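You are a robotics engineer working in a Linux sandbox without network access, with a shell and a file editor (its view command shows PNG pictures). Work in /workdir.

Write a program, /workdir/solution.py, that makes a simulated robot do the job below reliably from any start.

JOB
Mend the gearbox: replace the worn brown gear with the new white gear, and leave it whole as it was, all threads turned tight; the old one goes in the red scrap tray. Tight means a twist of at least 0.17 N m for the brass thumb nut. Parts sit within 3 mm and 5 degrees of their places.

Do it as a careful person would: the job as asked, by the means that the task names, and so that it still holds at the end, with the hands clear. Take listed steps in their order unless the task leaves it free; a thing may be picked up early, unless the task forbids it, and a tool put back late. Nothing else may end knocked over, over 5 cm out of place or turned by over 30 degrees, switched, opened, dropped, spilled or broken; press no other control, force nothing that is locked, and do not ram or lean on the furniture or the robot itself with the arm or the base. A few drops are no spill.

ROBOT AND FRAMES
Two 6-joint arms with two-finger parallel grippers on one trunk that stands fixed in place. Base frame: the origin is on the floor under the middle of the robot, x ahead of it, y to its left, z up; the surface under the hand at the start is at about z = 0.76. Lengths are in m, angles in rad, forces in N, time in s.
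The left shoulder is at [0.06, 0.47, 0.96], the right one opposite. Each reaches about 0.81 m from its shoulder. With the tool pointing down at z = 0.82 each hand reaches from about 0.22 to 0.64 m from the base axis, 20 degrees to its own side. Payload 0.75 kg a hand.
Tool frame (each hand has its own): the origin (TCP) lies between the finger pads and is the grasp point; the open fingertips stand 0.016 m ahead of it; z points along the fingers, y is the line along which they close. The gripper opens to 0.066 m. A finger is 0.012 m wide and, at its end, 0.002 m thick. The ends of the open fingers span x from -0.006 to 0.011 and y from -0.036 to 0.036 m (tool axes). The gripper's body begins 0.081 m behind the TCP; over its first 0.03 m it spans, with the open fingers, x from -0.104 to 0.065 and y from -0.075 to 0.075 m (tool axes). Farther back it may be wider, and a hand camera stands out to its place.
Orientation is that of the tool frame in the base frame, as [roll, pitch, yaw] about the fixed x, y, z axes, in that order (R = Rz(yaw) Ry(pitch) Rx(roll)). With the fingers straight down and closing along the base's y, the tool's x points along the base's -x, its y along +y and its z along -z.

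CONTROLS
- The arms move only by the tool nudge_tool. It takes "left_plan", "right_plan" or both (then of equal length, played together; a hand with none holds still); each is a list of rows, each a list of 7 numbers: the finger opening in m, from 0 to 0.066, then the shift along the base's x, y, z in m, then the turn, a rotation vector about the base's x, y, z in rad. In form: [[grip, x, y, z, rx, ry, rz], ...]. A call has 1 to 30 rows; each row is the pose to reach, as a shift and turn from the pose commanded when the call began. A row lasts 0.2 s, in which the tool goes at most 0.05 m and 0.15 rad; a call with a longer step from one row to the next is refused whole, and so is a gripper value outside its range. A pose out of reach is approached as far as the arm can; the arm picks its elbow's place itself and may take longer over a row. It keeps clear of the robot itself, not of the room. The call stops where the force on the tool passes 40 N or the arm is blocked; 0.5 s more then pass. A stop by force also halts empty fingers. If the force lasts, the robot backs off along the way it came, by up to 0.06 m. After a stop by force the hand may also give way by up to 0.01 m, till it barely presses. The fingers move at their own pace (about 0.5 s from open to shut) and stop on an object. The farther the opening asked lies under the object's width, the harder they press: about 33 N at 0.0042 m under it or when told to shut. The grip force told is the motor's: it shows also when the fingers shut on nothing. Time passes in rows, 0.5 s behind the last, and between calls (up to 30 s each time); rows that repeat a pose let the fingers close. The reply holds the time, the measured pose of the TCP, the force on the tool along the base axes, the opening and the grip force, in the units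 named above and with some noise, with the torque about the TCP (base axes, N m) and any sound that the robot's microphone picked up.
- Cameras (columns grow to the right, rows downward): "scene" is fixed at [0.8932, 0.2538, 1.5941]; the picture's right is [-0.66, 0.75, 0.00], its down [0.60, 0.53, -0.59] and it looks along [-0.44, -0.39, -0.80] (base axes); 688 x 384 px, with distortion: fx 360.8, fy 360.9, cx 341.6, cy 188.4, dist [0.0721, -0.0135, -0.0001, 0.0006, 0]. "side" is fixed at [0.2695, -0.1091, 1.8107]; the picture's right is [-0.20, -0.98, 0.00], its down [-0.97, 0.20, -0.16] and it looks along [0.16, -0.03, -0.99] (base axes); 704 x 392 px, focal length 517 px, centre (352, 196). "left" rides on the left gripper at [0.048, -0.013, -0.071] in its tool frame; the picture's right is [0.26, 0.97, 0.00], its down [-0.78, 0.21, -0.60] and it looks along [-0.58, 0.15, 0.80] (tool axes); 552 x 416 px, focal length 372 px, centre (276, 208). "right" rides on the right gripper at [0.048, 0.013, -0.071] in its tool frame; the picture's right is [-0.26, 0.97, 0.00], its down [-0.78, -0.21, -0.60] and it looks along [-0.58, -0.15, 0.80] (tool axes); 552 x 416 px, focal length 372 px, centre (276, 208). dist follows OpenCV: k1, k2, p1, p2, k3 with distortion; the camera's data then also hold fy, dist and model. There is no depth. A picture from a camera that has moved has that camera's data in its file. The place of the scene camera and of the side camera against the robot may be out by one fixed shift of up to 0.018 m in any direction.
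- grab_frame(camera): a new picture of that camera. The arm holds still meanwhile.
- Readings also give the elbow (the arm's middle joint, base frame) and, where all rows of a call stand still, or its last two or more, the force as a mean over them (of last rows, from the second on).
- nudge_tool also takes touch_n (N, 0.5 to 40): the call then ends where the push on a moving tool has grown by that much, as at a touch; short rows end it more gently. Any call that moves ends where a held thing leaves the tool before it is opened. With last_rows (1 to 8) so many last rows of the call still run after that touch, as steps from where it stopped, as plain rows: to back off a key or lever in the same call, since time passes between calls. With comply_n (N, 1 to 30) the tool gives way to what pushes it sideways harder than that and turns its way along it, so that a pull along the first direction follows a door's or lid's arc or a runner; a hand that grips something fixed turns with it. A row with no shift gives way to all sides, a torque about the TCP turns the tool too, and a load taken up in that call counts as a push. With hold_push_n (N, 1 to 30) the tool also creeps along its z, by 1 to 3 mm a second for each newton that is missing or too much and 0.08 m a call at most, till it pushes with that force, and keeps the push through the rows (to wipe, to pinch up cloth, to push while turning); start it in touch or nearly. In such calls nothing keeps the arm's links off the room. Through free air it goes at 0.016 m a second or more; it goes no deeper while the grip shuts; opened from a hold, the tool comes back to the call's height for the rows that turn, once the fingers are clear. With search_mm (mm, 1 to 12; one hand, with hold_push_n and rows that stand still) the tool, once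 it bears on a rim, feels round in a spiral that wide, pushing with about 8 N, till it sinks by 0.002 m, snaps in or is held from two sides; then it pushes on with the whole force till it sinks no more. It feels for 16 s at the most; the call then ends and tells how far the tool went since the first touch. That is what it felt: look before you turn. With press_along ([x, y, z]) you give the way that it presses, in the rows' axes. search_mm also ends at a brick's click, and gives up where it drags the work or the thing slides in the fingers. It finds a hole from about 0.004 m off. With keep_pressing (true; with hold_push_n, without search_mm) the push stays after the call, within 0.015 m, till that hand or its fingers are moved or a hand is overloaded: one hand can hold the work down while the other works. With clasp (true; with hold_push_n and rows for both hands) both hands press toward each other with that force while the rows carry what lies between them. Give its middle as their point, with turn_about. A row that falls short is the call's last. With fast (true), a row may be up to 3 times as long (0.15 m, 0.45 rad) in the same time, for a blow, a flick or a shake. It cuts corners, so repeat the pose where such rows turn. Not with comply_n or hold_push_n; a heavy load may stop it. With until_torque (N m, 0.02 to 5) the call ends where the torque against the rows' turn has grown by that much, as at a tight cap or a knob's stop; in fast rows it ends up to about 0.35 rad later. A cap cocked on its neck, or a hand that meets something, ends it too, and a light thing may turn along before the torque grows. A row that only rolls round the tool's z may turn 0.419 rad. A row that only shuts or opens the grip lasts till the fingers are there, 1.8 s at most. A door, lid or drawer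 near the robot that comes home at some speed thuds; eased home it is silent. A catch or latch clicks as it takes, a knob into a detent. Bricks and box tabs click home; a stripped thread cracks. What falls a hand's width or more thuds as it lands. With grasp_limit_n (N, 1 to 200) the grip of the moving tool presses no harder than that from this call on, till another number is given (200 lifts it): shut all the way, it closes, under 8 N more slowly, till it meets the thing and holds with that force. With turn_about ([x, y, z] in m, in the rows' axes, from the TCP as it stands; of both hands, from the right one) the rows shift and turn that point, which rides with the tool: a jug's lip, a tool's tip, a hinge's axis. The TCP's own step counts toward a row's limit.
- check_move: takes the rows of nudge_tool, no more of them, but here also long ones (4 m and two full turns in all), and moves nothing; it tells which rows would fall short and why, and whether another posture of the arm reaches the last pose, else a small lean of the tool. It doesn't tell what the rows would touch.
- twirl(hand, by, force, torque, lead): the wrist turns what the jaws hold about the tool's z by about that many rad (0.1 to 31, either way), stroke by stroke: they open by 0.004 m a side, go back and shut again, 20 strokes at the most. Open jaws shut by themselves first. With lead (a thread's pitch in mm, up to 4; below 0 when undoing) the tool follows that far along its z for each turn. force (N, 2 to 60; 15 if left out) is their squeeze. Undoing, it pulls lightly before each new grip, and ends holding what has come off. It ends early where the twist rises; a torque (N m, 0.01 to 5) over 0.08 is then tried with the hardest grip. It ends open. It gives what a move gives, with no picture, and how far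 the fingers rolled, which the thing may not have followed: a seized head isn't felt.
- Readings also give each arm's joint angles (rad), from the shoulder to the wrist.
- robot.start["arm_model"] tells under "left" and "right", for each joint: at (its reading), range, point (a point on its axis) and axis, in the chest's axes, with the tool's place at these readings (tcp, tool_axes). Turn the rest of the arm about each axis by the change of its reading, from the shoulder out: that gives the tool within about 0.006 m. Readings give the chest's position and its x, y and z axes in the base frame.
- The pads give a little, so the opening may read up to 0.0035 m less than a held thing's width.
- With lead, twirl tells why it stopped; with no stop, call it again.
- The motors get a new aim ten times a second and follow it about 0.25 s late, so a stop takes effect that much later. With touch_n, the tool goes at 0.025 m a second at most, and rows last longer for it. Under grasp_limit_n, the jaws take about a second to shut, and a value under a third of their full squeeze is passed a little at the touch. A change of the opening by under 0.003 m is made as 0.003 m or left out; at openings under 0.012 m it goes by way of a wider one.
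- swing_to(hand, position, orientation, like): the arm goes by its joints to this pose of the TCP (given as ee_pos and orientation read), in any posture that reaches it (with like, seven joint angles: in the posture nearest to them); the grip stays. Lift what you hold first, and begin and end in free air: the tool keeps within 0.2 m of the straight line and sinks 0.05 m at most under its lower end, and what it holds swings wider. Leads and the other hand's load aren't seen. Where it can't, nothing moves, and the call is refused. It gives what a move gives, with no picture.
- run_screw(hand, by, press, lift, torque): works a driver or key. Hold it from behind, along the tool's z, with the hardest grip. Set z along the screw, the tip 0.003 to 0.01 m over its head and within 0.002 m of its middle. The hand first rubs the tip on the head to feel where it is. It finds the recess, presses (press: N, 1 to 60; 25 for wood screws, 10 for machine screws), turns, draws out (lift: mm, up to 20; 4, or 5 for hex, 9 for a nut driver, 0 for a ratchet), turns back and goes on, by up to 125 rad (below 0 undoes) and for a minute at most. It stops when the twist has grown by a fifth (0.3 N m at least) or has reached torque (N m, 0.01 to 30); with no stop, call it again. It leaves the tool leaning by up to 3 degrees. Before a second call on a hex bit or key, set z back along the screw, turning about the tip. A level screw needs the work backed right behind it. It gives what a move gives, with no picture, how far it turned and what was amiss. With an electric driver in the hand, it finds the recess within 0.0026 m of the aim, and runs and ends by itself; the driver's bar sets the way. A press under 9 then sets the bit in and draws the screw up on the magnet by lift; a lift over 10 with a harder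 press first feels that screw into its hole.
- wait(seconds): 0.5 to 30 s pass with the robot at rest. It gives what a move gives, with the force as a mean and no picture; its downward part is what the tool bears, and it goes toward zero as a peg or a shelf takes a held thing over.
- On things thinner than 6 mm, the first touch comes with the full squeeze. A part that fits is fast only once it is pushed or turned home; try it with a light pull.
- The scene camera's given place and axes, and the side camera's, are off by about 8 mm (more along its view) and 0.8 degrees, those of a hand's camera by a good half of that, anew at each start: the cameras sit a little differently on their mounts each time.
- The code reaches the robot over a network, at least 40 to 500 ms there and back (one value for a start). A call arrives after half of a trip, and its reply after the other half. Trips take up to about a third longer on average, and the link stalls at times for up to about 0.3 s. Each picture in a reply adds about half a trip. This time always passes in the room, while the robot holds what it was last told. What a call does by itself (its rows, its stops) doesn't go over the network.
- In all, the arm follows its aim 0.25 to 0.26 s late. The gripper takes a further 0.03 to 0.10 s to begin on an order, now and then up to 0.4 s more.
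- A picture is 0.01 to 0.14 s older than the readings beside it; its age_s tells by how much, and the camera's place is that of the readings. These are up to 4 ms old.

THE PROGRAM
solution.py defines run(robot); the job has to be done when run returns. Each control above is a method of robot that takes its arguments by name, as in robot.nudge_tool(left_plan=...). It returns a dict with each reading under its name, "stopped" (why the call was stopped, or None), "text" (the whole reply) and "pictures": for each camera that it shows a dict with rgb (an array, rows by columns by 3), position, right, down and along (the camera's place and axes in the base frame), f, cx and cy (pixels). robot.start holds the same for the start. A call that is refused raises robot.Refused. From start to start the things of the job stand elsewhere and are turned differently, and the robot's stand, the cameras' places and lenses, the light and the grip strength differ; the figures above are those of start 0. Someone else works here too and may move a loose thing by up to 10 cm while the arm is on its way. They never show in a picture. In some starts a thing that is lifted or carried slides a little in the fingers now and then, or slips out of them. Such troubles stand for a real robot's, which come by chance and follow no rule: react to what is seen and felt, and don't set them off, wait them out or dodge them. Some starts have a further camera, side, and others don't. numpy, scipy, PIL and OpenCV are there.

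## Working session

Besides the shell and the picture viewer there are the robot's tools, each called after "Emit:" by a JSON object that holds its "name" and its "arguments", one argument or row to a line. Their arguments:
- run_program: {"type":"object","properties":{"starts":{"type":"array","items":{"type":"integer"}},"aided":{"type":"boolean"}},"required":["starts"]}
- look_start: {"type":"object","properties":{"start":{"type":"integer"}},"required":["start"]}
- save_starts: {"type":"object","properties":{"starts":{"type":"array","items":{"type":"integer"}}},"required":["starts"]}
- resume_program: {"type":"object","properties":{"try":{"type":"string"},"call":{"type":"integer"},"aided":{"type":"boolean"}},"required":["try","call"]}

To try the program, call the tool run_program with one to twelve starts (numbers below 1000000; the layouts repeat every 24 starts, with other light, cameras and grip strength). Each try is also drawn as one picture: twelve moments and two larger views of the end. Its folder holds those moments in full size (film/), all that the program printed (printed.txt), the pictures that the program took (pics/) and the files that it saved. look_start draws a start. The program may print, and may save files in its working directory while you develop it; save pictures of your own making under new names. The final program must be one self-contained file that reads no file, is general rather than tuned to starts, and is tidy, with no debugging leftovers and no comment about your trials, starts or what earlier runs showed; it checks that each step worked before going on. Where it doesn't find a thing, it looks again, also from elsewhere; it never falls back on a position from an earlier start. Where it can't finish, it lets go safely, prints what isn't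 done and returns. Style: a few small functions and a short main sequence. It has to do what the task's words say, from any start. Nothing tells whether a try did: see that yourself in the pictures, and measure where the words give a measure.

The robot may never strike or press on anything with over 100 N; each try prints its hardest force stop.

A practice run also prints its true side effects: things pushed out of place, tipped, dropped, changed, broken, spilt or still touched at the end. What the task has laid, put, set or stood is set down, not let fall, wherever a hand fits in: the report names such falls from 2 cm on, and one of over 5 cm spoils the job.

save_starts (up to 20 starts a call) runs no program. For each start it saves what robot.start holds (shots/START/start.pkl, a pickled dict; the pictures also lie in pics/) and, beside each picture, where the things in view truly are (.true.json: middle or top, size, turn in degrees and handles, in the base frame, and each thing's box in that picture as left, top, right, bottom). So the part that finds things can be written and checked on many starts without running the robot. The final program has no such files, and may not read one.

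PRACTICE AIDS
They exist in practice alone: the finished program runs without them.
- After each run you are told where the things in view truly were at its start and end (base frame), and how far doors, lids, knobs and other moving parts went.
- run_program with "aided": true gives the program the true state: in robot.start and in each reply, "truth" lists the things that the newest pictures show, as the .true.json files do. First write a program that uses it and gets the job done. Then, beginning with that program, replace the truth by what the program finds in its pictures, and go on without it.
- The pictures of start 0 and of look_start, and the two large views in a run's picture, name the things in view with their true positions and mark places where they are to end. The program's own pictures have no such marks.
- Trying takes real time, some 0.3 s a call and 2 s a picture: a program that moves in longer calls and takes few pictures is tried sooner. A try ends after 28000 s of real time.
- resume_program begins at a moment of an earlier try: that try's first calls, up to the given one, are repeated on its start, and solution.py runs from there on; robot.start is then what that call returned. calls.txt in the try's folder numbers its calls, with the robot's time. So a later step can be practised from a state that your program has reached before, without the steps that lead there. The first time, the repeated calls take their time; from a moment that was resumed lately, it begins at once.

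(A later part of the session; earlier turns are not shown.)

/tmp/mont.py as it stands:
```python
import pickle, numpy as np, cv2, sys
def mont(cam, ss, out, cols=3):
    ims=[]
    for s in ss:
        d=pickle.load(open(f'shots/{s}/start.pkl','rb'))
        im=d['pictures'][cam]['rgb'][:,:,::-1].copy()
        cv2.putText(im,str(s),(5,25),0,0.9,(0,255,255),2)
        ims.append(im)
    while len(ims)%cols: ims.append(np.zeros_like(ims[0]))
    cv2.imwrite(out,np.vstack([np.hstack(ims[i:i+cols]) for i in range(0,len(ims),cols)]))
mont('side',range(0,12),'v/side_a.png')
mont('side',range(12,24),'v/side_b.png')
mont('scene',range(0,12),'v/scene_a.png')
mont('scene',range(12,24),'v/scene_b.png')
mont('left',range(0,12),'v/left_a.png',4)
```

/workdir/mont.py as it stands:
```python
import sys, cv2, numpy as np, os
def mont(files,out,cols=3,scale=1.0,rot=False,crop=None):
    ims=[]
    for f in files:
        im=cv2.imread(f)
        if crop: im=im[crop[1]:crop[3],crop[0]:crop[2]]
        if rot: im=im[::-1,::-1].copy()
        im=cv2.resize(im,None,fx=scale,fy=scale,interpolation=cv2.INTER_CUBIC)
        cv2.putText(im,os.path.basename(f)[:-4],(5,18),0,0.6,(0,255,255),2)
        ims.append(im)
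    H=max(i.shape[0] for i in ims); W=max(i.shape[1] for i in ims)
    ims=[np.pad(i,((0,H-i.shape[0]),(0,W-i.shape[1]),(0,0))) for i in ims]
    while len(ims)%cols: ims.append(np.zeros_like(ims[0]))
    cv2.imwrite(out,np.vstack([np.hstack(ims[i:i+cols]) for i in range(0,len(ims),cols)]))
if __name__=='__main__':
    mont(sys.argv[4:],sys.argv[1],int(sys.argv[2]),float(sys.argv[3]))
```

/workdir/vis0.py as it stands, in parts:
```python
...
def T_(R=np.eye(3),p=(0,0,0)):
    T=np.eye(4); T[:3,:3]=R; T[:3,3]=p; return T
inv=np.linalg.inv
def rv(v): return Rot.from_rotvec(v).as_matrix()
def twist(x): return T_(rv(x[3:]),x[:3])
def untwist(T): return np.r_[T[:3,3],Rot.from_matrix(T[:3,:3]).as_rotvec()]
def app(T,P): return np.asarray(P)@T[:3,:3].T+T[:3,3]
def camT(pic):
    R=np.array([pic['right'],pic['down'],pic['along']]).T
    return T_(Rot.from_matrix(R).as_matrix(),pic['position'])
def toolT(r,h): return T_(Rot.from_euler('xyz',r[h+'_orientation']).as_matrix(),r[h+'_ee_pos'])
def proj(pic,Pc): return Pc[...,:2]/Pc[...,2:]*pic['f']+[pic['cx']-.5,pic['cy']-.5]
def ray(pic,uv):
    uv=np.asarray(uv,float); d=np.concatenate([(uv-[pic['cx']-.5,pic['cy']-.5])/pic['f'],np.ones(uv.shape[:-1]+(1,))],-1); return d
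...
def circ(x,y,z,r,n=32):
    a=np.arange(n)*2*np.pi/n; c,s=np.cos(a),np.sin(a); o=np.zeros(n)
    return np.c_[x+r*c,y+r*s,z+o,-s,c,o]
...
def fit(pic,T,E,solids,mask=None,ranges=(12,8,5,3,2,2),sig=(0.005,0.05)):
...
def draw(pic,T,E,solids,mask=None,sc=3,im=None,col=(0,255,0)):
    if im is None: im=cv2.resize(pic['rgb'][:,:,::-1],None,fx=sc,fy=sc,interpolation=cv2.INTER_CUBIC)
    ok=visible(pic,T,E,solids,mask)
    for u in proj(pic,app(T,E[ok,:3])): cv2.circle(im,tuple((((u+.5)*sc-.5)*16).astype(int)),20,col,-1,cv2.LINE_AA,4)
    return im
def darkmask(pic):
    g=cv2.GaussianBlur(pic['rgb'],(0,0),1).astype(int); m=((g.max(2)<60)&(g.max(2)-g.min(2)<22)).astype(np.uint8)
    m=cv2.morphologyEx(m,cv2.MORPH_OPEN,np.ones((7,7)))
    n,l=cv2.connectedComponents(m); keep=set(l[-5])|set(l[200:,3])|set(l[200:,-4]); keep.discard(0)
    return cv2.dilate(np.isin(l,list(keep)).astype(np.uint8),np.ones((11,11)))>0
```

View /workdir/v/a.png

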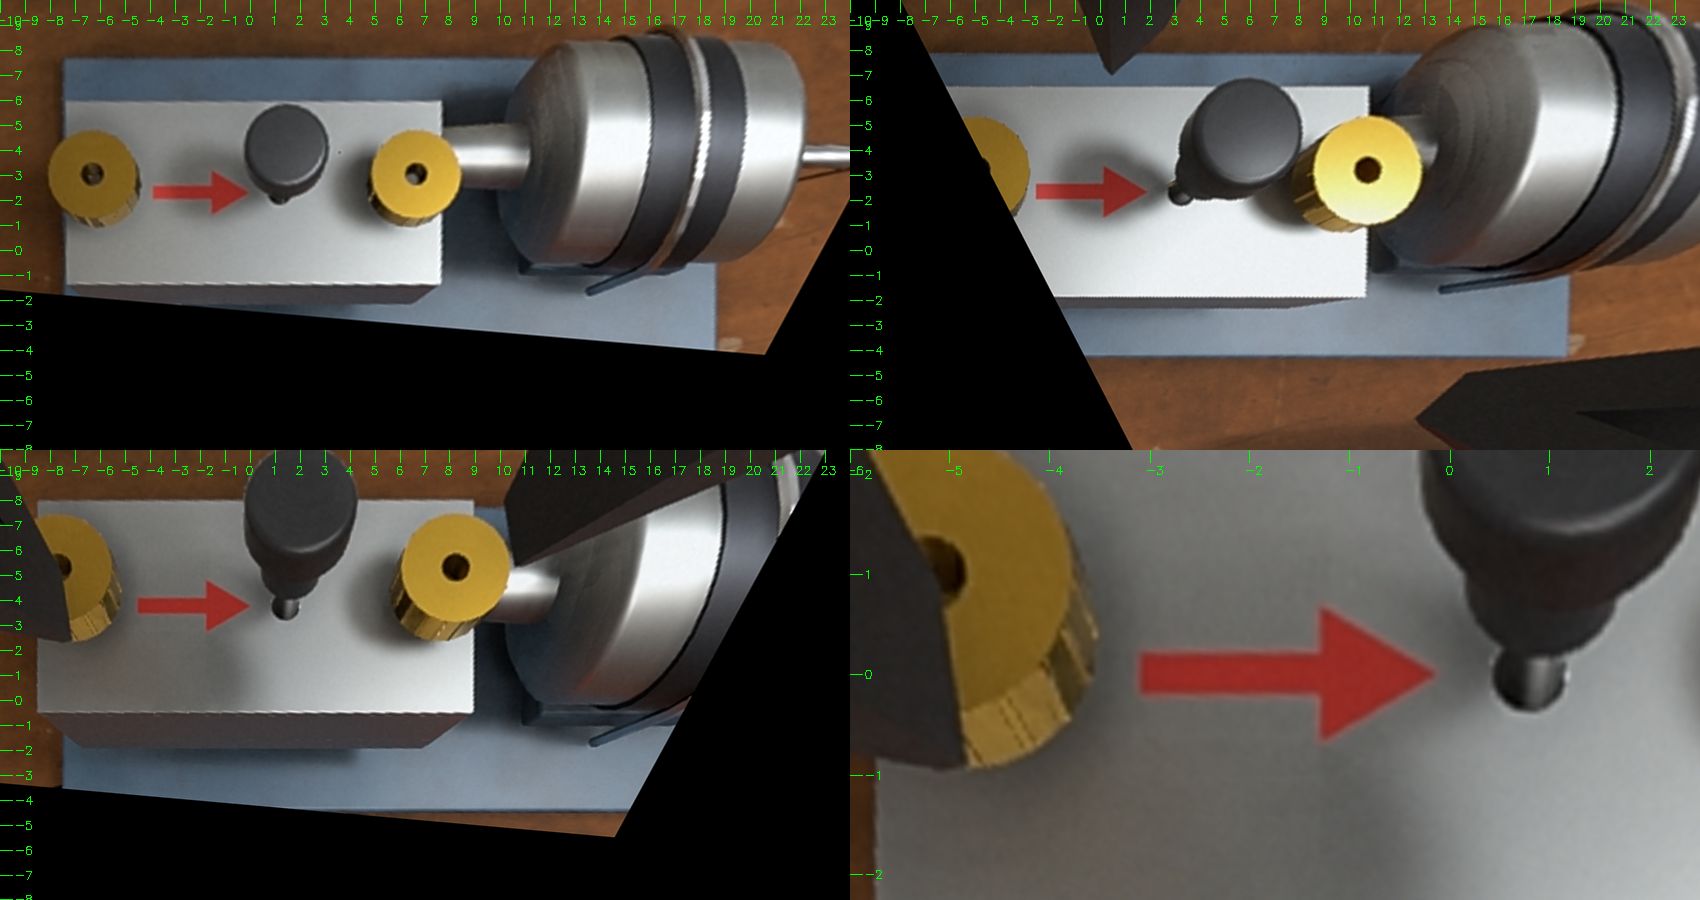

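```bash
cd /workdir; cat >> vis0.py <<'E'
def bundle(L,model,par,free,iters=3,rng=(4,3,2),verbose=True,sig=(0.01,0.1)):
    """L: entries with pic,T,mask. model(par,e)->E,S with a fixed number of samples"""
    for it in range(iters):
        H=np.zeros((len(free),)*2); b=np.zeros(len(free)); tot=[]
        for e in L:
            pic=e['pic']; E,S=model(par,e)
            T,info=fit(pic,e['T'],E,S,e['mask'],rng,sig=sig); e['T']=T; e['inl']=info['inl']
            ok,tgt,n,r=info['ok'],info['tgt'],info['n'],info['r']
            res=lambda T,E:((proj(pic,app(T,E[ok,:3]))-tgt)*n).sum(1)
            Jx=np.array([(res(T@twist(np.eye(6)[k]*1e-5),E)-r)/1e-5 for k in range(6)]).T
            Jp=np.array([(res(T,model({**par,k:par[k]+1e-6},e)[0])-r)/1e-6 for k in free]).T
            w=info['w']/(1+(r/(1.5 if it<iters-2 else .7))**2)**2
            A=Jx.T@(Jx*w[:,None])+np.eye(6)*1e-3; B=Jx.T@(Jp*w[:,None]); K=B.T@inv(A)
            H+=Jp.T@(Jp*w[:,None])-K@B; b+=Jp.T@(w*r)-K@(Jx.T@(w*r)); tot.append(info['inl'])
        d=-np.linalg.solve(H+np.eye(len(free))*1e4,b)
        for k,x in zip(free,d): par[k]+=x
        if verbose: print(f'{np.mean(tot):.3f}',{k:round(float(par[k])*1000,2) for k in free})
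    return par
def segn(a,b,n):
    a,b=np.array(a,float),np.array(b,float); t=(np.arange(n)+.5)/n
    return np.hstack([a+np.outer(t,b-a),np.tile((b-a)/np.linalg.norm(b-a),(n,1))])
def rect(x0,x1,y0,y1,z,nx,ny):
    return np.vstack([segn((x0,y0,z),(x1,y0,z),nx),segn((x1,y0,z),(x1,y1,z),ny),segn((x1,y1,z),(x0,y1,z),nx),segn((x0,y1,z),(x0,y0,z),ny)])
def sil(eye,x,y,r,z0,z1,n=6):
    e=eye[:2]-[x,y]; d=np.linalg.norm(e); a0=np.arctan2(e[1],e[0]); da=np.arccos(min(r/d,1))
    return np.vstack([segn((x+r*np.cos(a),y+r*np.sin(a),z0),(x+r*np.cos(a),y+r*np.sin(a),z1),n) for a in (a0+da,a0-da)])
E
cat > /tmp/f3.py <<'E'
import sys; sys.path.insert(0,'/workdir')
from vis0 import *
import pickle
np.set_printoptions(precision=2,suppress=True,linewidth=160)
par=dict(a=0.0575,b=0.028,h=0.038,sx=0.046,nz=0.019,nr=0.012,hr=0.003,px0=-0.075,px1=0.185,py0=-0.044,py1=0.076,pz=-0.08,a0=-0.031,a1=-0.013,a2=-0.001,aw=0.002,ah=0.007,az=0.0002,kx=0.008,kh=0.0035,kr=0.011,kz0=0.03,kz1=0.042,sr=0.0025,k2=0.007)
def model(p,e):
    g=type('g',(),p); eye=inv(e['T'])[:3,3]
    E=[rect(-g.a,g.a,-g.b,g.b,0,50,25),rect(-g.a,g.a,-g.b,g.b,-g.h,30,15),rect(g.px0,g.px1,g.py0,g.py1,g.pz,60,30)]
    for s in(1,-1): E+=[circ(s*g.sx,0,g.nz,g.nr,40),circ(s*g.sx,0,g.nz,g.hr,12)]
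    for s in(1,-1): E+=[segn((g.a0,s*g.aw,g.az),(g.a1,s*g.aw,g.az),8),segn((g.a1,s*g.aw,g.az),(g.a1,s*g.ah,g.az),2),segn((g.a1,s*g.ah,g.az),(g.a2,0,g.az),6)]
    E+=[segn((g.a0,-g.aw,g.az),(g.a0,g.aw,g.az),2),circ(g.kx,0,0,g.kh,12),sil(eye,g.kx,0,g.kr,0.033,0.041,4),sil(eye,g.kx,0,g.sr,0.004,0.016,4),sil(eye,g.kx,0,g.k2,0.02,0.028,4)]
    S=[('box',(-g.a,-g.b,-g.h),(g.a,g.b,0)),('cyl',g.sx,0,0.0128,0,g.nz-.001),('cyl',-g.sx,0,0.0128,0,g.nz-.001),('cyl',0.008,0,0.011,0.03,0.045),('cyl',0.008,0,0.007,0.018,0.03),('box',(0.09,-0.03,-0.08),(0.2,0.06,0.03))]
    return np.vstack(E),S
if __name__=='__main__':
    LL=[]
    for run in ('004_start1','004_start2'):
        L=pickle.load(open(f'/tmp/{run}.pkl','rb'))
        cov=[t for t in L[1]['truth'] if t['name']=='gearbox cover'][0]
        G=T_(rv([0,0,np.radians(cov['yaw'])]),cov['centre'][:2]+[0.846])
        D=G@inv(L[1]['T'])@inv(camT(L[1]['pic']))
        for e in L:
            e['mask']=darkmask(e['pic']); e['G']=G; e['run']=run
            e['T']=inv(D@camT(e['pic']))@G
            E,S=model(par,e); e['T'],_=fit(e['pic'],e['T'],E,S,e['mask'],(10,6,4,3),sig=(0.002,0.01))
        LL+=L
    bundle([e for e in LL if e['tag']!='step'],model,par,[k for k in par if k not in('sx','kz0','kz1')],6)
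    for e in LL:
        pic=e['pic']; E,S=model(par,e); e['T'],info=fit(pic,e['T'],E,S,e['mask'],(4,3,2,2),sig=(0.01,0.1)); T=e['T']
        C=camT(pic); Tt=toolT(e['r'],e['h']); X=inv(Tt)@C
        true=e['G']@inv(T)@inv(X)
        print(e['tag'],f"{info['inl']:.2f}",(true[:3,3]-Tt[:3,3])*1000,np.degrees(Rot.from_matrix(true[:3,:3]@Tt[:3,:3].T).as_rotvec()), untwist(X)[:3]*1000)
    pickle.dump(LL,open('/tmp/LL.pkl','wb'))
    cv2.imwrite(f'v/a.png',np.vstack([np.hstack([cv2.resize(draw(LL[k]['pic'],LL[k]['T'],*model(par,LL[k]),LL[k]['mask']),None,fx=.5,fy=.5,interpolation=cv2.INTER_AREA) for k in row]) for row in ((0,1),(52,57))]))
E
python3 /tmp/f3.py
```

```text
0.770 {'a': 57.54, 'b': 28.06, 'h': 39.88, 'nz': 19.01, 'nr': 12.36, 'hr': 3.05, 'px0': -75.21, 'px1': 182.95, 'py0': -43.97, 'py1': 76.05, 'pz': -78.87, 'a0': -30.84, 'a1': -12.83, 'a2': -1.26, 'aw': 1.94, 'ah': 6.73, 'az': 0.48, 'kx': 8.02, 'kh': 3.54, 'kr': 10.8, 'sr': 2.79, 'k2': 6.18}
0.932 {'a': 57.62, 'b': 28.07, 'h': 41.48, 'nz': 19.14, 'nr': 12.43, 'hr': 3.07, 'px0': -75.32, 'px1': 184.5, 'py0': -44.2, 'py1': 75.89, 'pz': -78.77, 'a0': -30.8, 'a1': -12.77, 'a2': -1.24, 'aw': 1.94, 'ah': 6.7, 'az': 0.53, 'kx': 8.05, 'kh': 3.55, 'kr': 10.78, 'sr': 2.95, 'k2': 2.78}
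0.957 {'a': 57.65, 'b': 28.07, 'h': 41.91, 'nz': 19.18, 'nr': 12.44, 'hr': 3.07, 'px0': -75.34, 'px1': 185.58, 'py0': -44.29, 'py1': 75.78, 'pz': -78.7, 'a0': -30.79, 'a1': -12.77, 'a2': -1.23, 'aw': 1.94, 'ah': 6.69, 'az': 0.54, 'kx': 8.06, 'kh': 3.55, 'kr': 10.75, 'sr': 3.0, 'k2': 1.34}
0.958 {'a': 57.65, 'b': 28.07, 'h': 41.99, 'nz': 19.19, 'nr': 12.45, 'hr': 3.07, 'px0': -75.36, 'px1': 185.94, 'py0': -44.31, 'py1': 75.76, 'pz': -78.7, 'a0': -30.8, 'a1': -12.77, 'a2': -1.23, 'aw': 1.94, 'ah': 6.69, 'az': 0.54, 'kx': 8.06, 'kh': 3.55, 'kr': 10.74, 'sr': 3.01, 'k2': 0.92}
0.960 {'a': 57.66, 'b': 28.06, 'h': 42.05, 'nz': 19.21, 'nr': 12.44, 'hr': 3.07, 'px0': -75.43, 'px1': 186.18, 'py0': -44.28, 'py1': 75.83, 'pz': -78.89, 'a0': -30.8, 'a1': -12.77, 'a2': -1.22, 'aw': 1.94, 'ah': 6.69, 'az': 0.54, 'kx': 8.07, 'kh': 3.55, 'kr': 10.75, 'sr': 3.01, 'k2': 1.32}
0.957 {'a': 57.66, 'b': 28.06, 'h': 42.07, 'nz': 19.22, 'nr': 12.44, 'hr': 3.07, 'px0': -75.47, 'px1': 186.28, 'py0': -44.26, 'py1': 75.87, 'pz': -78.99, 'a0': -30.8, 'a1': -12.77, 'a2': -1.22, 'aw': 1.94, 'ah': 6.68, 'az': 0.55, 'kx': 8.07, 'kh': 3.55, 'kr': 10.75, 'sr': 3.0, 'k2': 2.17}
high 0.93 [-0.58 -1.43 -4.19] [ 1.89 -1.56 -1.04] [ 49.36 -12.45 -71.2 ]
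g 0.96 [ 0.26  0.43 -3.14] [ 1.71 -1.34 -1.98] [ 49.2  -12.01 -70.89]
g 0.94 [ 0.16  0.41 -3.29] [ 1.78 -1.41 -2.04] [ 49.   -12.04 -70.87]
g 0.96 [ 0.09  0.7  -3.49] [ 1.71 -1.41 -2.05] [ 48.84 -12.59 -71.37]
g 0.94 [ 0.18  0.68 -3.35] [ 1.75 -1.37 -2.03] [ 49.22 -12.5  -71.06]
g 0.92 [ 0.22  0.8  -3.36] [ 1.73 -1.44 -2.04] [ 49.32 -12.5  -71.07]
g 0.93 [-0.07  0.58 -3.35] [ 1.78 -1.4  -1.99] [ 49.02 -12.32 -71.02]
g 0.96 [ 0.4   0.61 -3.35] [ 1.71 -1.33 -1.97] [ 49.31 -12.47 -71.5 ]
roll 0.97 [-0.5  -1.03 -3.61] [ 1.76 -1.38 -2.09] [ 48.65 -11.8  -71.16]
roll 0.90 [ 0.05 -2.51 -3.27] [ 1.77 -1.13 -1.96] [ 48.53 -11.78 -71.15]
roll 0.92 [ 0.76 -3.99 -3.72] [ 1.71 -1.16 -1.9 ] [ 47.8  -11.77 -71.03]
roll 0.90 [-0.14 -2.55 -3.06] [ 1.71 -1.14 -1.96] [ 48.53 -11.91 -70.78]
roll 0.95 [-0.59 -1.07 -3.58] [ 1.76 -1.33 -2.06] [ 48.65 -11.83 -71.  ]
roll 0.97 [ 0.2   0.7  -3.16] [ 1.73 -1.33 -1.97] [ 49.08 -12.63 -71.08]
roll 0.96 [ 1.14  2.   -3.22] [ 1.53 -1.53 -2.02] [ 49.01 -13.05 -70.97]
roll 0.94 [ 2.62  2.21 -3.19] [ 1.38 -1.65 -1.96] [ 48.89 -13.22 -71.07]
roll 0.96 [ 3.81  1.87 -2.92] [ 1.29 -1.78 -1.9 ] [ 48.44 -13.61 -70.94]
roll 0.95 [ 2.41  2.31 -3.11] [ 1.42 -1.67 -1.97] [ 48.81 -13.2  -71.02]
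roll 0.96 [ 1.32  2.04 -3.34] [ 1.57 -1.54 -2.02] [ 49.18 -13.41 -71.13]
roll 0.97 [ 0.22  0.62 -3.15] [ 1.74 -1.37 -2.03] [ 49.43 -12.47 -70.72]
shift 0.99 [-0.19  0.47 -3.14] [ 1.76 -1.6  -1.9 ] [ 48.96 -12.65 -70.8 ]
shift 0.94 [ 0.1   1.3  -3.38] [ 1.54 -1.47 -2.28] [ 48.84 -12.52 -71.15]
shift 0.96 [ 0.38  0.77 -3.13] [ 1.83 -1.31 -2.2 ] [ 49.03 -12.37 -71.25]
shift 0.94 [ 0.19  0.51 -3.27] [ 1.63 -1.42 -1.89] [ 48.92 -12.52 -70.95]
shift 0.98 [ 0.24  0.13 -3.12] [ 1.77 -1.48 -1.79] [ 49.31 -12.56 -71.25]
shift 0.92 [ 0.03  0.9  -2.86] [ 1.66 -1.36 -2.09] [ 49.1  -12.47 -70.79]
lean 0.95 [ 0.04  0.64 -3.63] [ 1.64 -1.22 -1.9 ] [ 49.23 -12.03 -70.9 ]
lean 0.92 [ 0.89  0.3  -3.15] [ 1.85 -1.49 -2.29] [ 48.89 -12.49 -71.04]
lean 0.94 [ 0.79  0.81 -1.77] [ 1.71 -1.11 -2.03] [ 48.84 -12.4  -71.03]
lean 0.94 [-0.3   0.76 -4.39] [ 1.83 -1.47 -2.15] [ 49.43 -12.78 -70.94]
step 0.97 [ 0.31  0.38 -3.47] [ 1.79 -1.4  -1.9 ] [ 49.08 -12.36 -71.32]
step 0.96 [ 0.22  0.73 -3.26] [ 1.71 -1.34 -2.01] [ 49.22 -12.52 -71.2 ]
step 0.93 [ 0.26  0.85 -3.16] [ 1.73 -1.23 -2.  ] [ 49.08 -12.56 -70.99]
step 0.96 [ 0.18  0.66 -3.49] [ 1.72 -1.32 -1.94] [ 48.99 -12.31 -71.34]
step 0.95 [ 0.13  0.7  -3.13] [ 1.73 -1.36 -2.01] [ 49.02 -12.43 -70.9 ]
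step 0.98 [ 0.23  0.46 -3.49] [ 1.77 -1.35 -1.99] [ 49.12 -12.35 -71.26]
step 0.96 [ 0.34  0.56 -3.37] [ 1.72 -1.39 -1.93] [ 49.18 -12.22 -71.14]
step 0.96 [ 0.38  0.6  -3.19] [ 1.68 -1.29 -1.96] [ 49.19 -12.37 -70.96]
step 0.95 [ 0.31  0.57 -3.1 ] [ 1.75 -1.32 -1.94] [ 49.03 -12.57 -71.22]
step 0.95 [ 0.11  0.69 -3.32] [ 1.68 -1.34 -1.95] [ 48.99 -12.24 -71.35]
step 0.95 [ 0.21  0.38 -3.05] [ 1.7  -1.32 -1.98] [ 49.25 -12.18 -70.82]
step 0.95 [ 0.24  0.46 -3.08] [ 1.74 -1.33 -1.96] [ 49.22 -12.28 -71.12]
high 0.96 [-0.06  7.55  0.47] [ 2.63 -1.4  -2.01] [ 47.71  12.86 -70.62]
g 0.99 [0.89 9.04 1.04] [ 2.51 -1.12 -2.3 ] [ 47.72  12.68 -70.43]
g 0.98 [0.94 9.19 0.72] [ 2.53 -1.1  -2.3 ] [ 47.93  12.38 -70.8 ]
g 0.99 [0.95 9.06 0.87] [ 2.55 -1.12 -2.29] [ 47.99  12.49 -70.6 ]
g 0.97 [0.86 9.04 0.84] [ 2.57 -1.12 -2.3 ] [ 47.76  12.34 -70.49]
g 0.99 [0.95 9.08 0.64] [ 2.52 -1.11 -2.3 ] [ 47.93  12.43 -70.57]
g 0.97 [0.81 9.04 0.9 ] [ 2.53 -1.13 -2.3 ] [ 47.93  12.63 -70.34]
g 0.98 [0.7  8.99 0.7 ] [ 2.51 -1.11 -2.28] [ 47.96  12.58 -70.61]
roll 0.99 [-1.03  9.36  0.61] [ 2.29 -1.16 -2.33] [ 47.73  12.56 -70.8 ]
roll 0.93 [-2.82  9.03  0.89] [ 2.06 -0.97 -2.31] [ 48.32  12.11 -70.46]
roll 0.91 [-4.13  7.55  0.91] [ 1.8  -1.07 -2.3 ] [ 48.37  12.45 -70.47]
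roll 0.93 [-2.71  9.02  0.98] [ 2.05 -0.97 -2.3 ] [ 48.43  12.31 -70.53]
roll 0.97 [-1.    9.37  0.83] [ 2.3  -1.09 -2.31] [ 47.98  12.44 -70.49]
roll 0.99 [0.94 9.1  0.56] [ 2.51 -1.1  -2.28] [ 47.85  12.55 -70.59]
roll 0.96 [2.31 7.87 0.62] [ 2.58 -1.33 -2.29] [ 47.93  12.64 -70.6 ]
roll 0.98 [2.79 6.07 0.72] [ 2.61 -1.58 -2.25] [ 47.98  12.99 -70.59]
roll 0.95 [2.07 3.97 1.2 ] [ 2.93 -1.89 -2.3 ] [ 47.93  13.16 -70.46]
roll 0.99 [2.73 6.16 0.88] [ 2.66 -1.61 -2.22] [ 47.59  12.97 -70.37]
roll 0.97 [1.86 7.85 0.91] [ 2.61 -1.35 -2.27] [ 47.48  12.77 -70.49]
roll 1.00 [1.   9.05 0.65] [ 2.55 -1.11 -2.28] [ 47.86  12.66 -70.57]
shift 0.97 [0.75 8.36 0.77] [ 2.54 -1.26 -2.21] [ 47.69  12.87 -70.59]
shift 0.97 [0.95 9.98 0.94] [ 2.45 -0.96 -2.43] [ 48.13  12.42 -70.45]
shift 0.99 [0.96 8.92 0.54] [ 2.31 -1.16 -2.32] [ 47.96  12.44 -70.8 ]
shift 0.97 [0.84 9.03 1.01] [ 2.74 -1.01 -2.24] [ 47.7   12.51 -70.73]
shift 0.98 [0.66 8.67 0.78] [ 2.48 -1.2  -2.26] [ 47.71  12.85 -70.68]
shift 0.99 [0.66 9.33 1.23] [ 2.52 -1.06 -2.31] [ 47.68  12.28 -70.33]
lean 0.93 [ 0.2   9.12 -1.14] [ 1.79 -1.34 -2.7 ] [ 47.75  12.55 -70.87]
lean 0.95 [0.33 9.92 2.14] [ 3.11 -0.82 -1.78] [ 48.09  12.55 -70.65]
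lean 0.95 [1.61 8.56 2.95] [ 2.01 -0.91 -2.81] [ 47.44  12.65 -70.53]
lean 0.97 [ 0.21  9.18 -1.75] [ 2.56 -1.25 -1.93] [ 47.82  12.67 -70.49]
step 0.99 [0.95 8.67 0.7 ] [ 2.66 -0.98 -2.21] [ 47.69  12.54 -70.31]
step 0.99 [0.8  9.22 0.8 ] [ 2.54 -1.11 -2.27] [ 47.84  12.43 -70.61]
step 0.99 [0.74 9.21 0.79] [ 2.51 -1.11 -2.31] [ 47.63  12.4  -70.51]
step 0.99 [0.69 9.11 0.76] [ 2.55 -1.09 -2.29] [ 47.65  12.54 -70.77]
step 0.98 [0.9  9.07 0.69] [ 2.58 -1.06 -2.27] [ 47.95  12.63 -70.71]
step 0.99 [0.75 8.95 0.85] [ 2.59 -1.07 -2.25] [ 47.79  12.49 -70.64]
step 0.99 [0.84 9.02 0.95] [ 2.51 -1.11 -2.3 ] [ 47.78  12.55 -70.36]
step 0.98 [0.9  9.05 0.88] [ 2.5  -1.12 -2.29] [ 47.95  12.47 -70.44]
step 0.99 [1.09 8.89 0.68] [ 2.51 -1.12 -2.29] [ 48.13  12.84 -70.48]
step 0.99 [0.79 9.08 0.82] [ 2.53 -1.09 -2.26] [ 47.65  12.7  -70.69]
step 0.99 [0.77 9.14 1.04] [ 2.54 -1.09 -2.28] [ 47.57  12.54 -70.55]
step 0.98 [0.72 8.96 0.59] [ 2.5  -1.12 -2.29] [ 47.85  12.77 -70.84]
```

View /workdir/v/a.png

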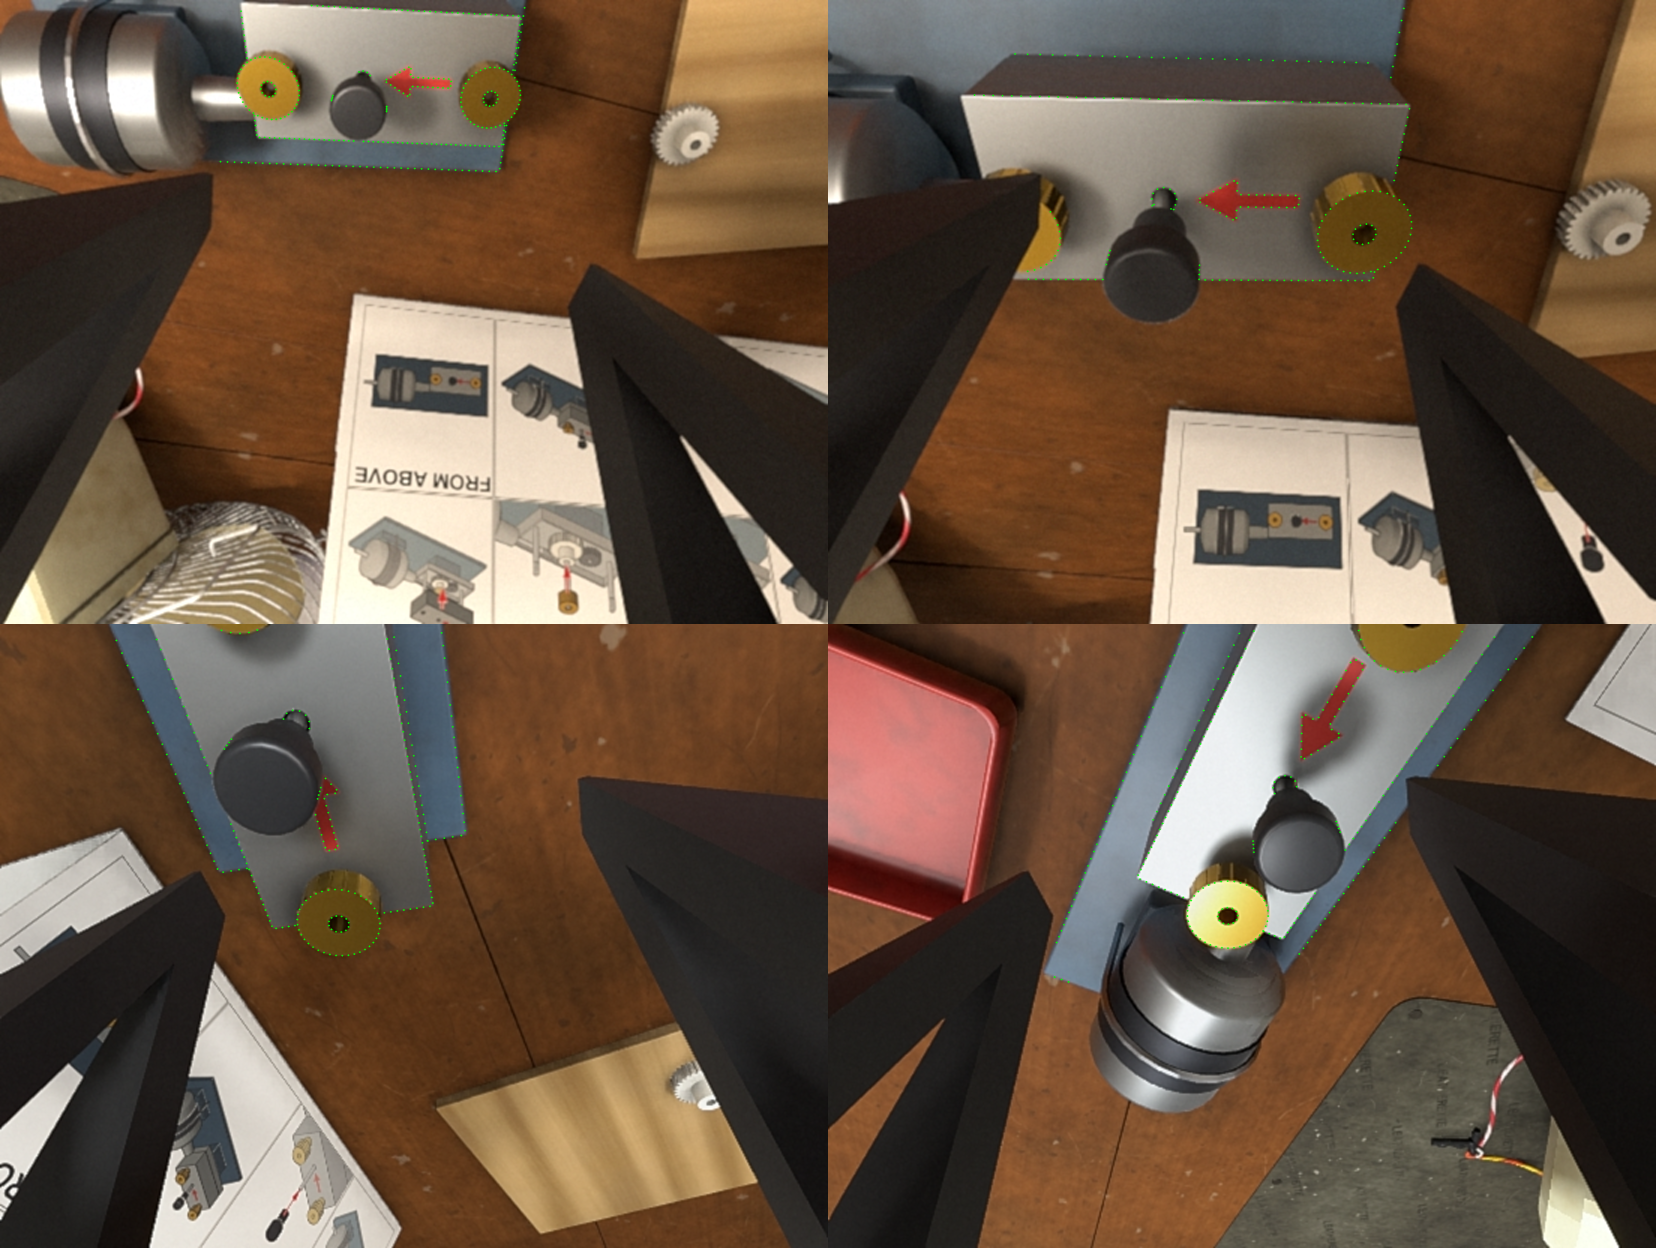

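```bash
cd /workdir; cat > /tmp/k1.py <<'E'
import sys; sys.path.insert(0,'/workdir')
from vis0 import *
import pickle
from scipy.optimize import least_squares
np.set_printoptions(precision=2,suppress=True,linewidth=160)
LL=pickle.load(open('/tmp/LL.pkl','rb'))
def fk(am,q):
    T=np.eye(4)
    for j in range(7):
        if j==2: continue
        a=np.array(am['axis'][j]); a/=np.linalg.norm(a); p=np.array(am['point'][j]); R=rv(a*(q[j]-am['at'][j]))
        T=T@T_(R,p-R@p)
    return T_(p=[0,0,0.96])@T@T_(Rot.from_matrix(np.array(am['tool_axes']).T).as_matrix(),am['tcp'])
out={}
for run,s in (('004_start1',1),('004_start2',2)):
    L=[e for e in LL if e['run']==run]; h=L[0]['h']
    am=pickle.load(open(f'shots/{s}/start.pkl','rb'))['arm_model'][h]
    d=[untwist(inv(fk(am,e['r'][h+'_joint angles']))@toolT(e['r'],h))*1000 for e in L]
    print('fk vs read',np.mean(d,0),np.std(d,0))
    Xn=np.mean([inv(toolT(e['r'],h))@camT(e['pic']) for e in L],0); Xn[:3,:3]=Rot.from_matrix(Xn[:3,:3]).as_matrix()
    print(np.round(Xn,4).tolist())
    def res(x):
        o=[]
        for e in L:
            q=np.array(e['r'][h+'_joint angles']); dq=np.insert(x[:6],2,0)
            a=q[6]
            dq[5]+=x[15]*np.cos(a)+x[16]*np.sin(a); dq[4]+=x[17]*np.cos(a)+x[18]*np.sin(a)
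            C=fk(am,q+dq)@inv(fk(am,q))@camT(e['pic'])@twist(x[6:12])
            G=e['G']@twist([x[12],x[13],0,0,0,x[14]])
            o.append(untwist(inv(G)@C@e['T'])/[.0002,.0002,.0002,.001,.001,.001])
        return np.r_[np.ravel(o),x[:6]/.05,x[6:9]/.005,x[9:12]/.02,x[12:14]/.0004,x[14]/.005,x[15:]/.003]
    r=least_squares(res,np.zeros(19),loss='soft_l1'); x=r.x; sd=np.sqrt(np.diag(inv(r.jac.T@r.jac)))
    print('dq deg',np.degrees(x[:6]),np.degrees(sd[:6])); print('mount mm',x[6:9]*1000,sd[6:9]*1000,'deg',np.degrees(x[9:12]),np.degrees(sd[9:12]));print(x[12:]*1000, 'rms',np.sqrt((r.fun[:len(L)*6].reshape(-1,6)**2).mean(0)))
    X=Xn@twist(x[6:12]); print('X',X[:3,3]*1000); out[run]=X
pickle.dump(out,open('/tmp/X.pkl','wb'))
E
python3 /tmp/k1.py; python3 -c "
from mont import *
import cv2
d='runs/004_start1/pics/'
mont([d+f'{k:03d}_left.png' for k in (7,13,18,20)],'v/a.png',2,1.8)
im=cv2.imread('v/a.png'); cv2.imwrite('v/a.png',(255*(im/255.)**0.5).astype('uint8'))
"
```

```text
fk vs read [ 0.01 -0.08  0.01  0.02 -0.07  0.16] [0.27 0.26 0.33 0.91 1.01 1.14]
[[0.2563, -0.7759, -0.5765, 0.049], [0.9666, 0.205, 0.1538, -0.0124], [-0.0012, -0.5966, 0.8025, -0.0711], [0.0, 0.0, 0.0, 1.0]]
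dq deg [ 0.46  0.18  0.2  -1.91 -0.32 -0.8 ] [0.12 0.11 0.13 0.04 0.07 1.09]
mount mm [ 2.22 -2.51 -0.77] [1.03 0.36 0.47] deg [-0.25  0.07  0.46] [0.09 0.65 0.87]
[-2.73 -0.61  4.51  0.65 -0.8   1.3   0.49] rms [0.7  0.73 1.17 1.71 1.02 0.76]
X [ 51.96 -10.93 -70.19]
fk vs read [ 0.01 -0.05 -0.05 -0.   -0.16 -0.19] [0.25 0.29 0.38 1.12 1.11 0.89]
[[-0.2559, -0.7762, -0.5761, 0.0479], [0.9667, -0.2044, -0.154, 0.0126], [0.0017, -0.5964, 0.8027, -0.0706], [0.0, 0.0, 0.0, 1.0]]
dq deg [-0.04 -0.47  0.35  0.81 -2.38  1.45] [0.38 0.13 0.18 0.03 0.08 1.1 ]
mount mm [3.72 0.17 1.75] [0.97 0.32 0.41] deg [ 0.48 -0.02  0.47] [0.09 0.66 0.89]
[-1.64  4.77  5.64 -0.43  0.55 -1.01 -0.61] rms [1.26 0.72 0.93 1.2  1.56 0.52]
X [ 45.76  15.88 -69.26]
```

View /workdir/v/a.png

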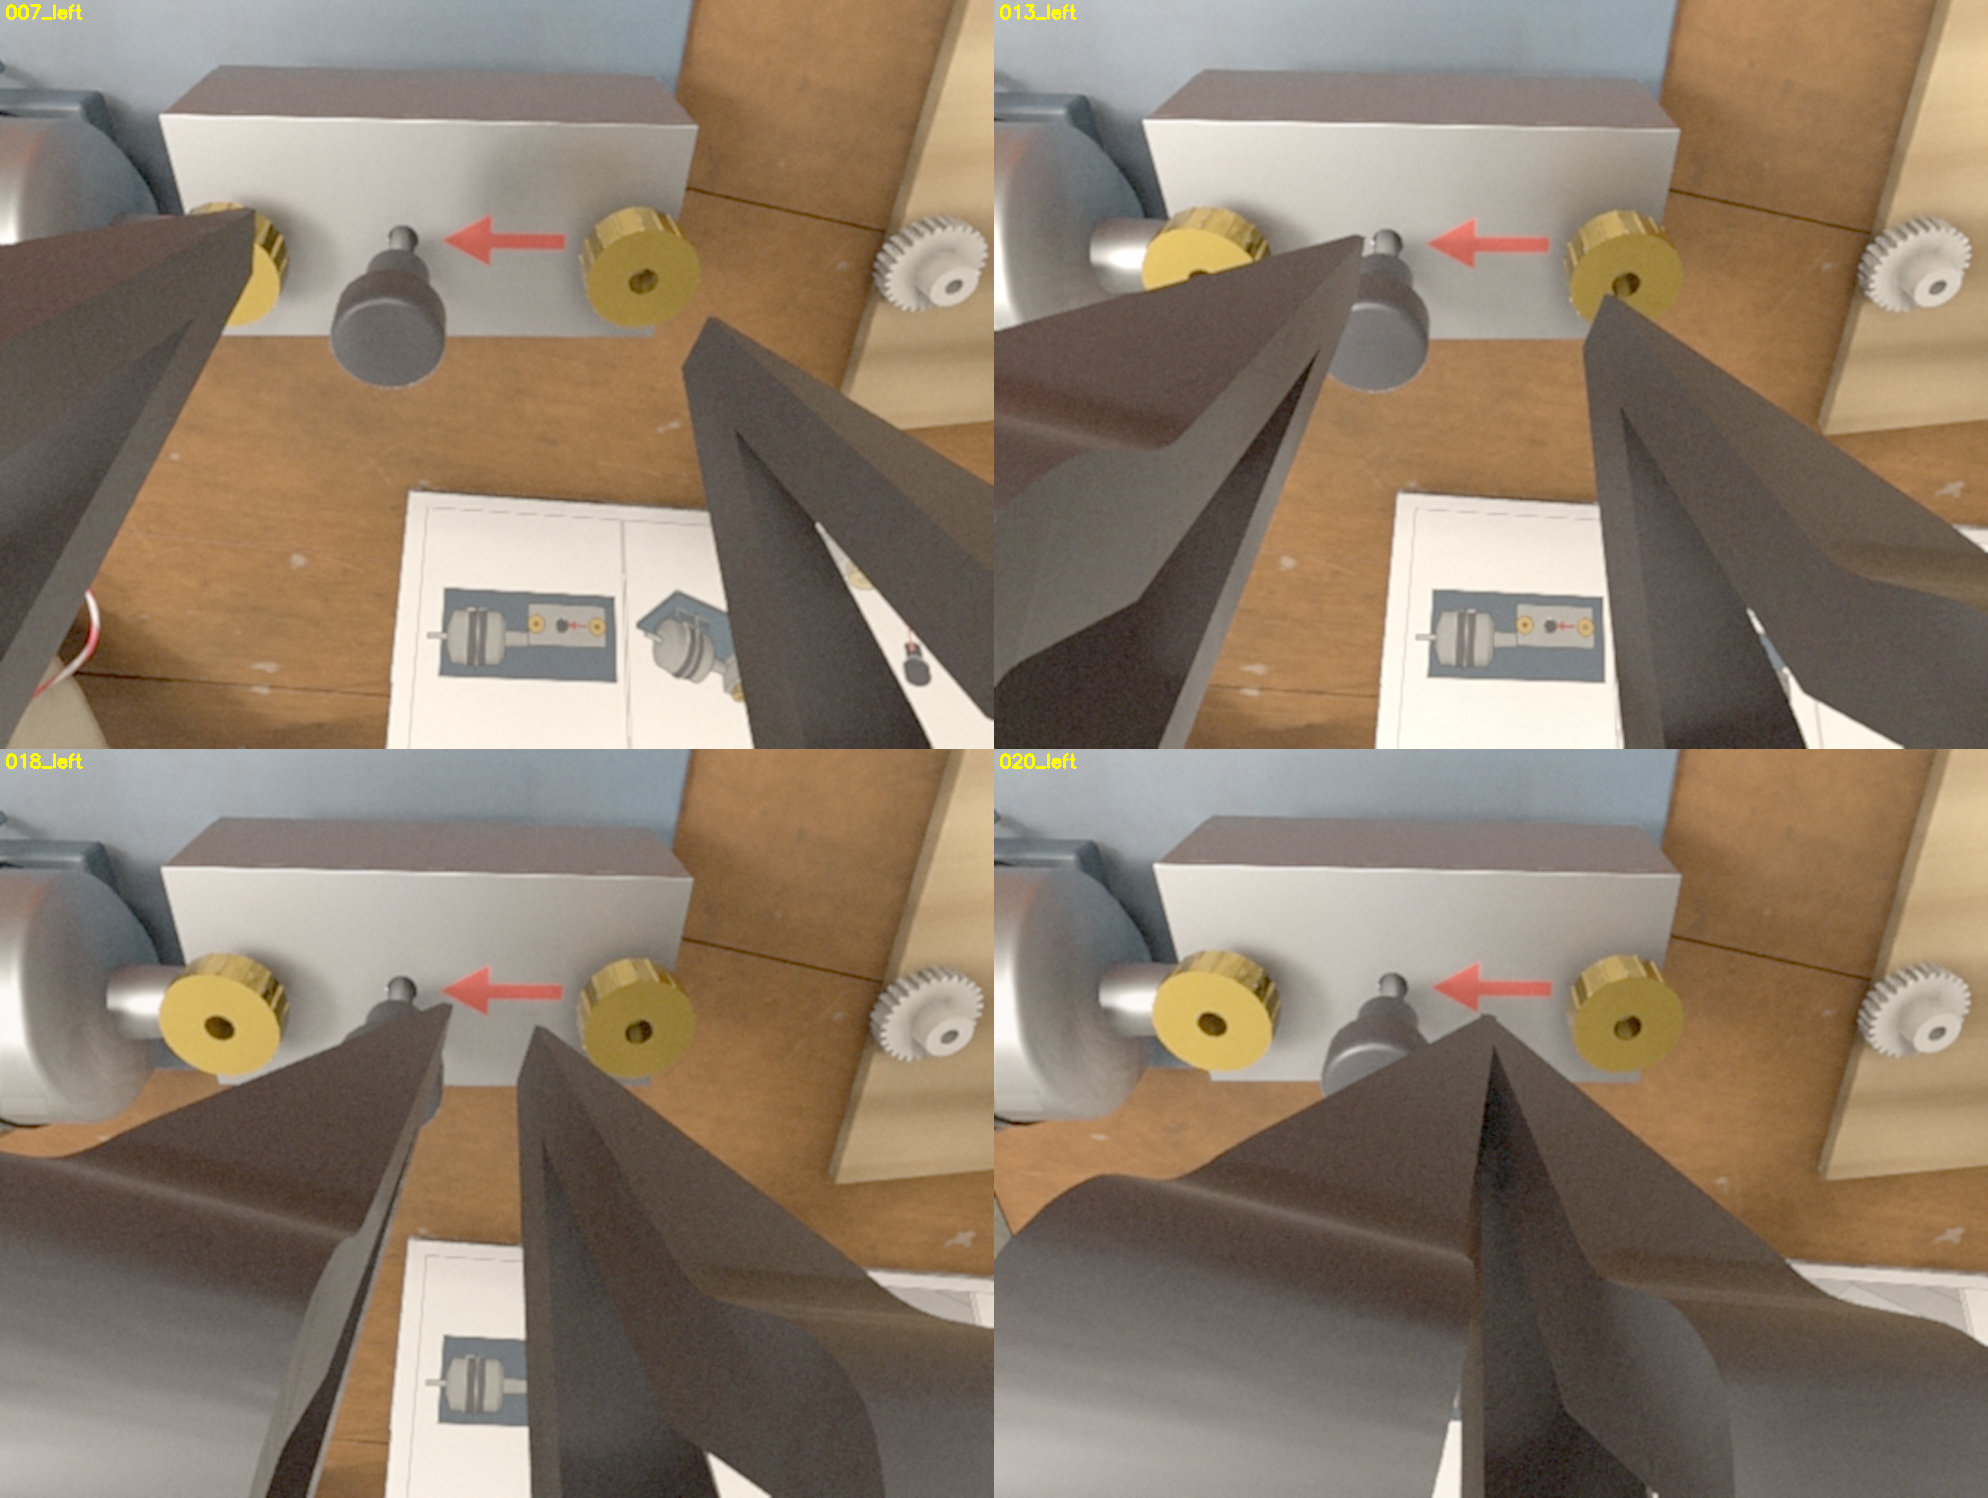

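```bash
cd /workdir; cat > /tmp/k2.py <<'E'
import sys; sys.path.insert(0,'/workdir')
from vis0 import *
import pickle
from scipy.optimize import least_squares
np.set_printoptions(precision=2,suppress=True,linewidth=160)
LL=pickle.load(open('/tmp/LL.pkl','rb')); XX=pickle.load(open('/tmp/X.pkl','rb'))
e=LL[1]; X=XX[e['run']]
def onplane(pic,X,uv,y):
    d=X[:3,:3]@ray(pic,uv); t=(y-X[1,3])/d[1]; return (X[:3,3]+t*d)*1000
for uv,y in (((250,210),-1),((252,270),-1),((0,735),-1),((100,545),-1),((712,318),1),((683,370),1),((755,740),1),((720,560),1)):
    print(uv,onplane(e['pic'],X,(np.array(uv)+.5)/1.8-.5,y*0.033))
def tri(obs):
    A=[];b=[]
    for k,uv,s in obs:
        e=LL[k]; w=e['r']['left_gripper_width']; d=X[:3,:3]@ray(e['pic'],(np.array(uv)+.5)/1.8-.5); d/=np.linalg.norm(d); o=X[:3,3]-[0,s*w/2,0]
        M=np.eye(3)-np.outer(d,d); A.append(M); b.append(M@o)
    return np.linalg.lstsq(np.vstack(A),np.hstack(b),rcond=None)[0]*1000
print(tri([(1,(252,270),-1),(3,(1362-994,296),-1),(5,(443,1066-749),-1)]))
print(tri([(1,(250,210),-1),(3,(1363-994,236),-1),(5,(448,1005-749),-1)]))
print(tri([(1,(712,318),1),(3,(1607-994,295),1),(5,(539,1025-749),1)]))
print(tri([(1,(683,370),1),(3,(1584-994,348),1),(5,(518,1082-749),1)]))
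print(tri([(3,(1168-994,447),-1),(5,(356,1233-749),-1),(6,(1473-994,1258-749),-1)]))
print(tri([(3,(1845-994,572),1),(5,(706,1297-749),1),(6,(1608-994,1282-749),1)]))
print(tri([(5,(70,1157-749),-1),(6,(1195-994,1175-749),-1)]))
print(tri([(5,(900,1298-749),1),(6,(1800-994,1278-749),1)]))
E
python3 /tmp/k2.py
```

```text
(250, 210) [  9.23 -33.    14.04]
(252, 270) [ -1.26 -33.    16.4 ]
(0, 735) [ -5.3  -33.   -46.93]
(100, 545) [ -3.67 -33.   -31.12]
(712, 318) [ 9.78 33.   12.27]
(683, 370) [-0.23 33.   12.65]
(755, 740) [-10.49  33.   -37.91]
(720, 560) [ -6.52  33.   -18.35]
[ 1.15  1.25 11.86]
[ 9.06  0.01 14.43]
[ 8.87  1.01 14.33]
[-0.95  0.74 14.17]
[ 22.46  -4.63 -42.86]
[ 20.46   5.6  -41.43]
[ 27.12 -19.38 -45.34]
[ 28.01  13.2  -45.83]
```

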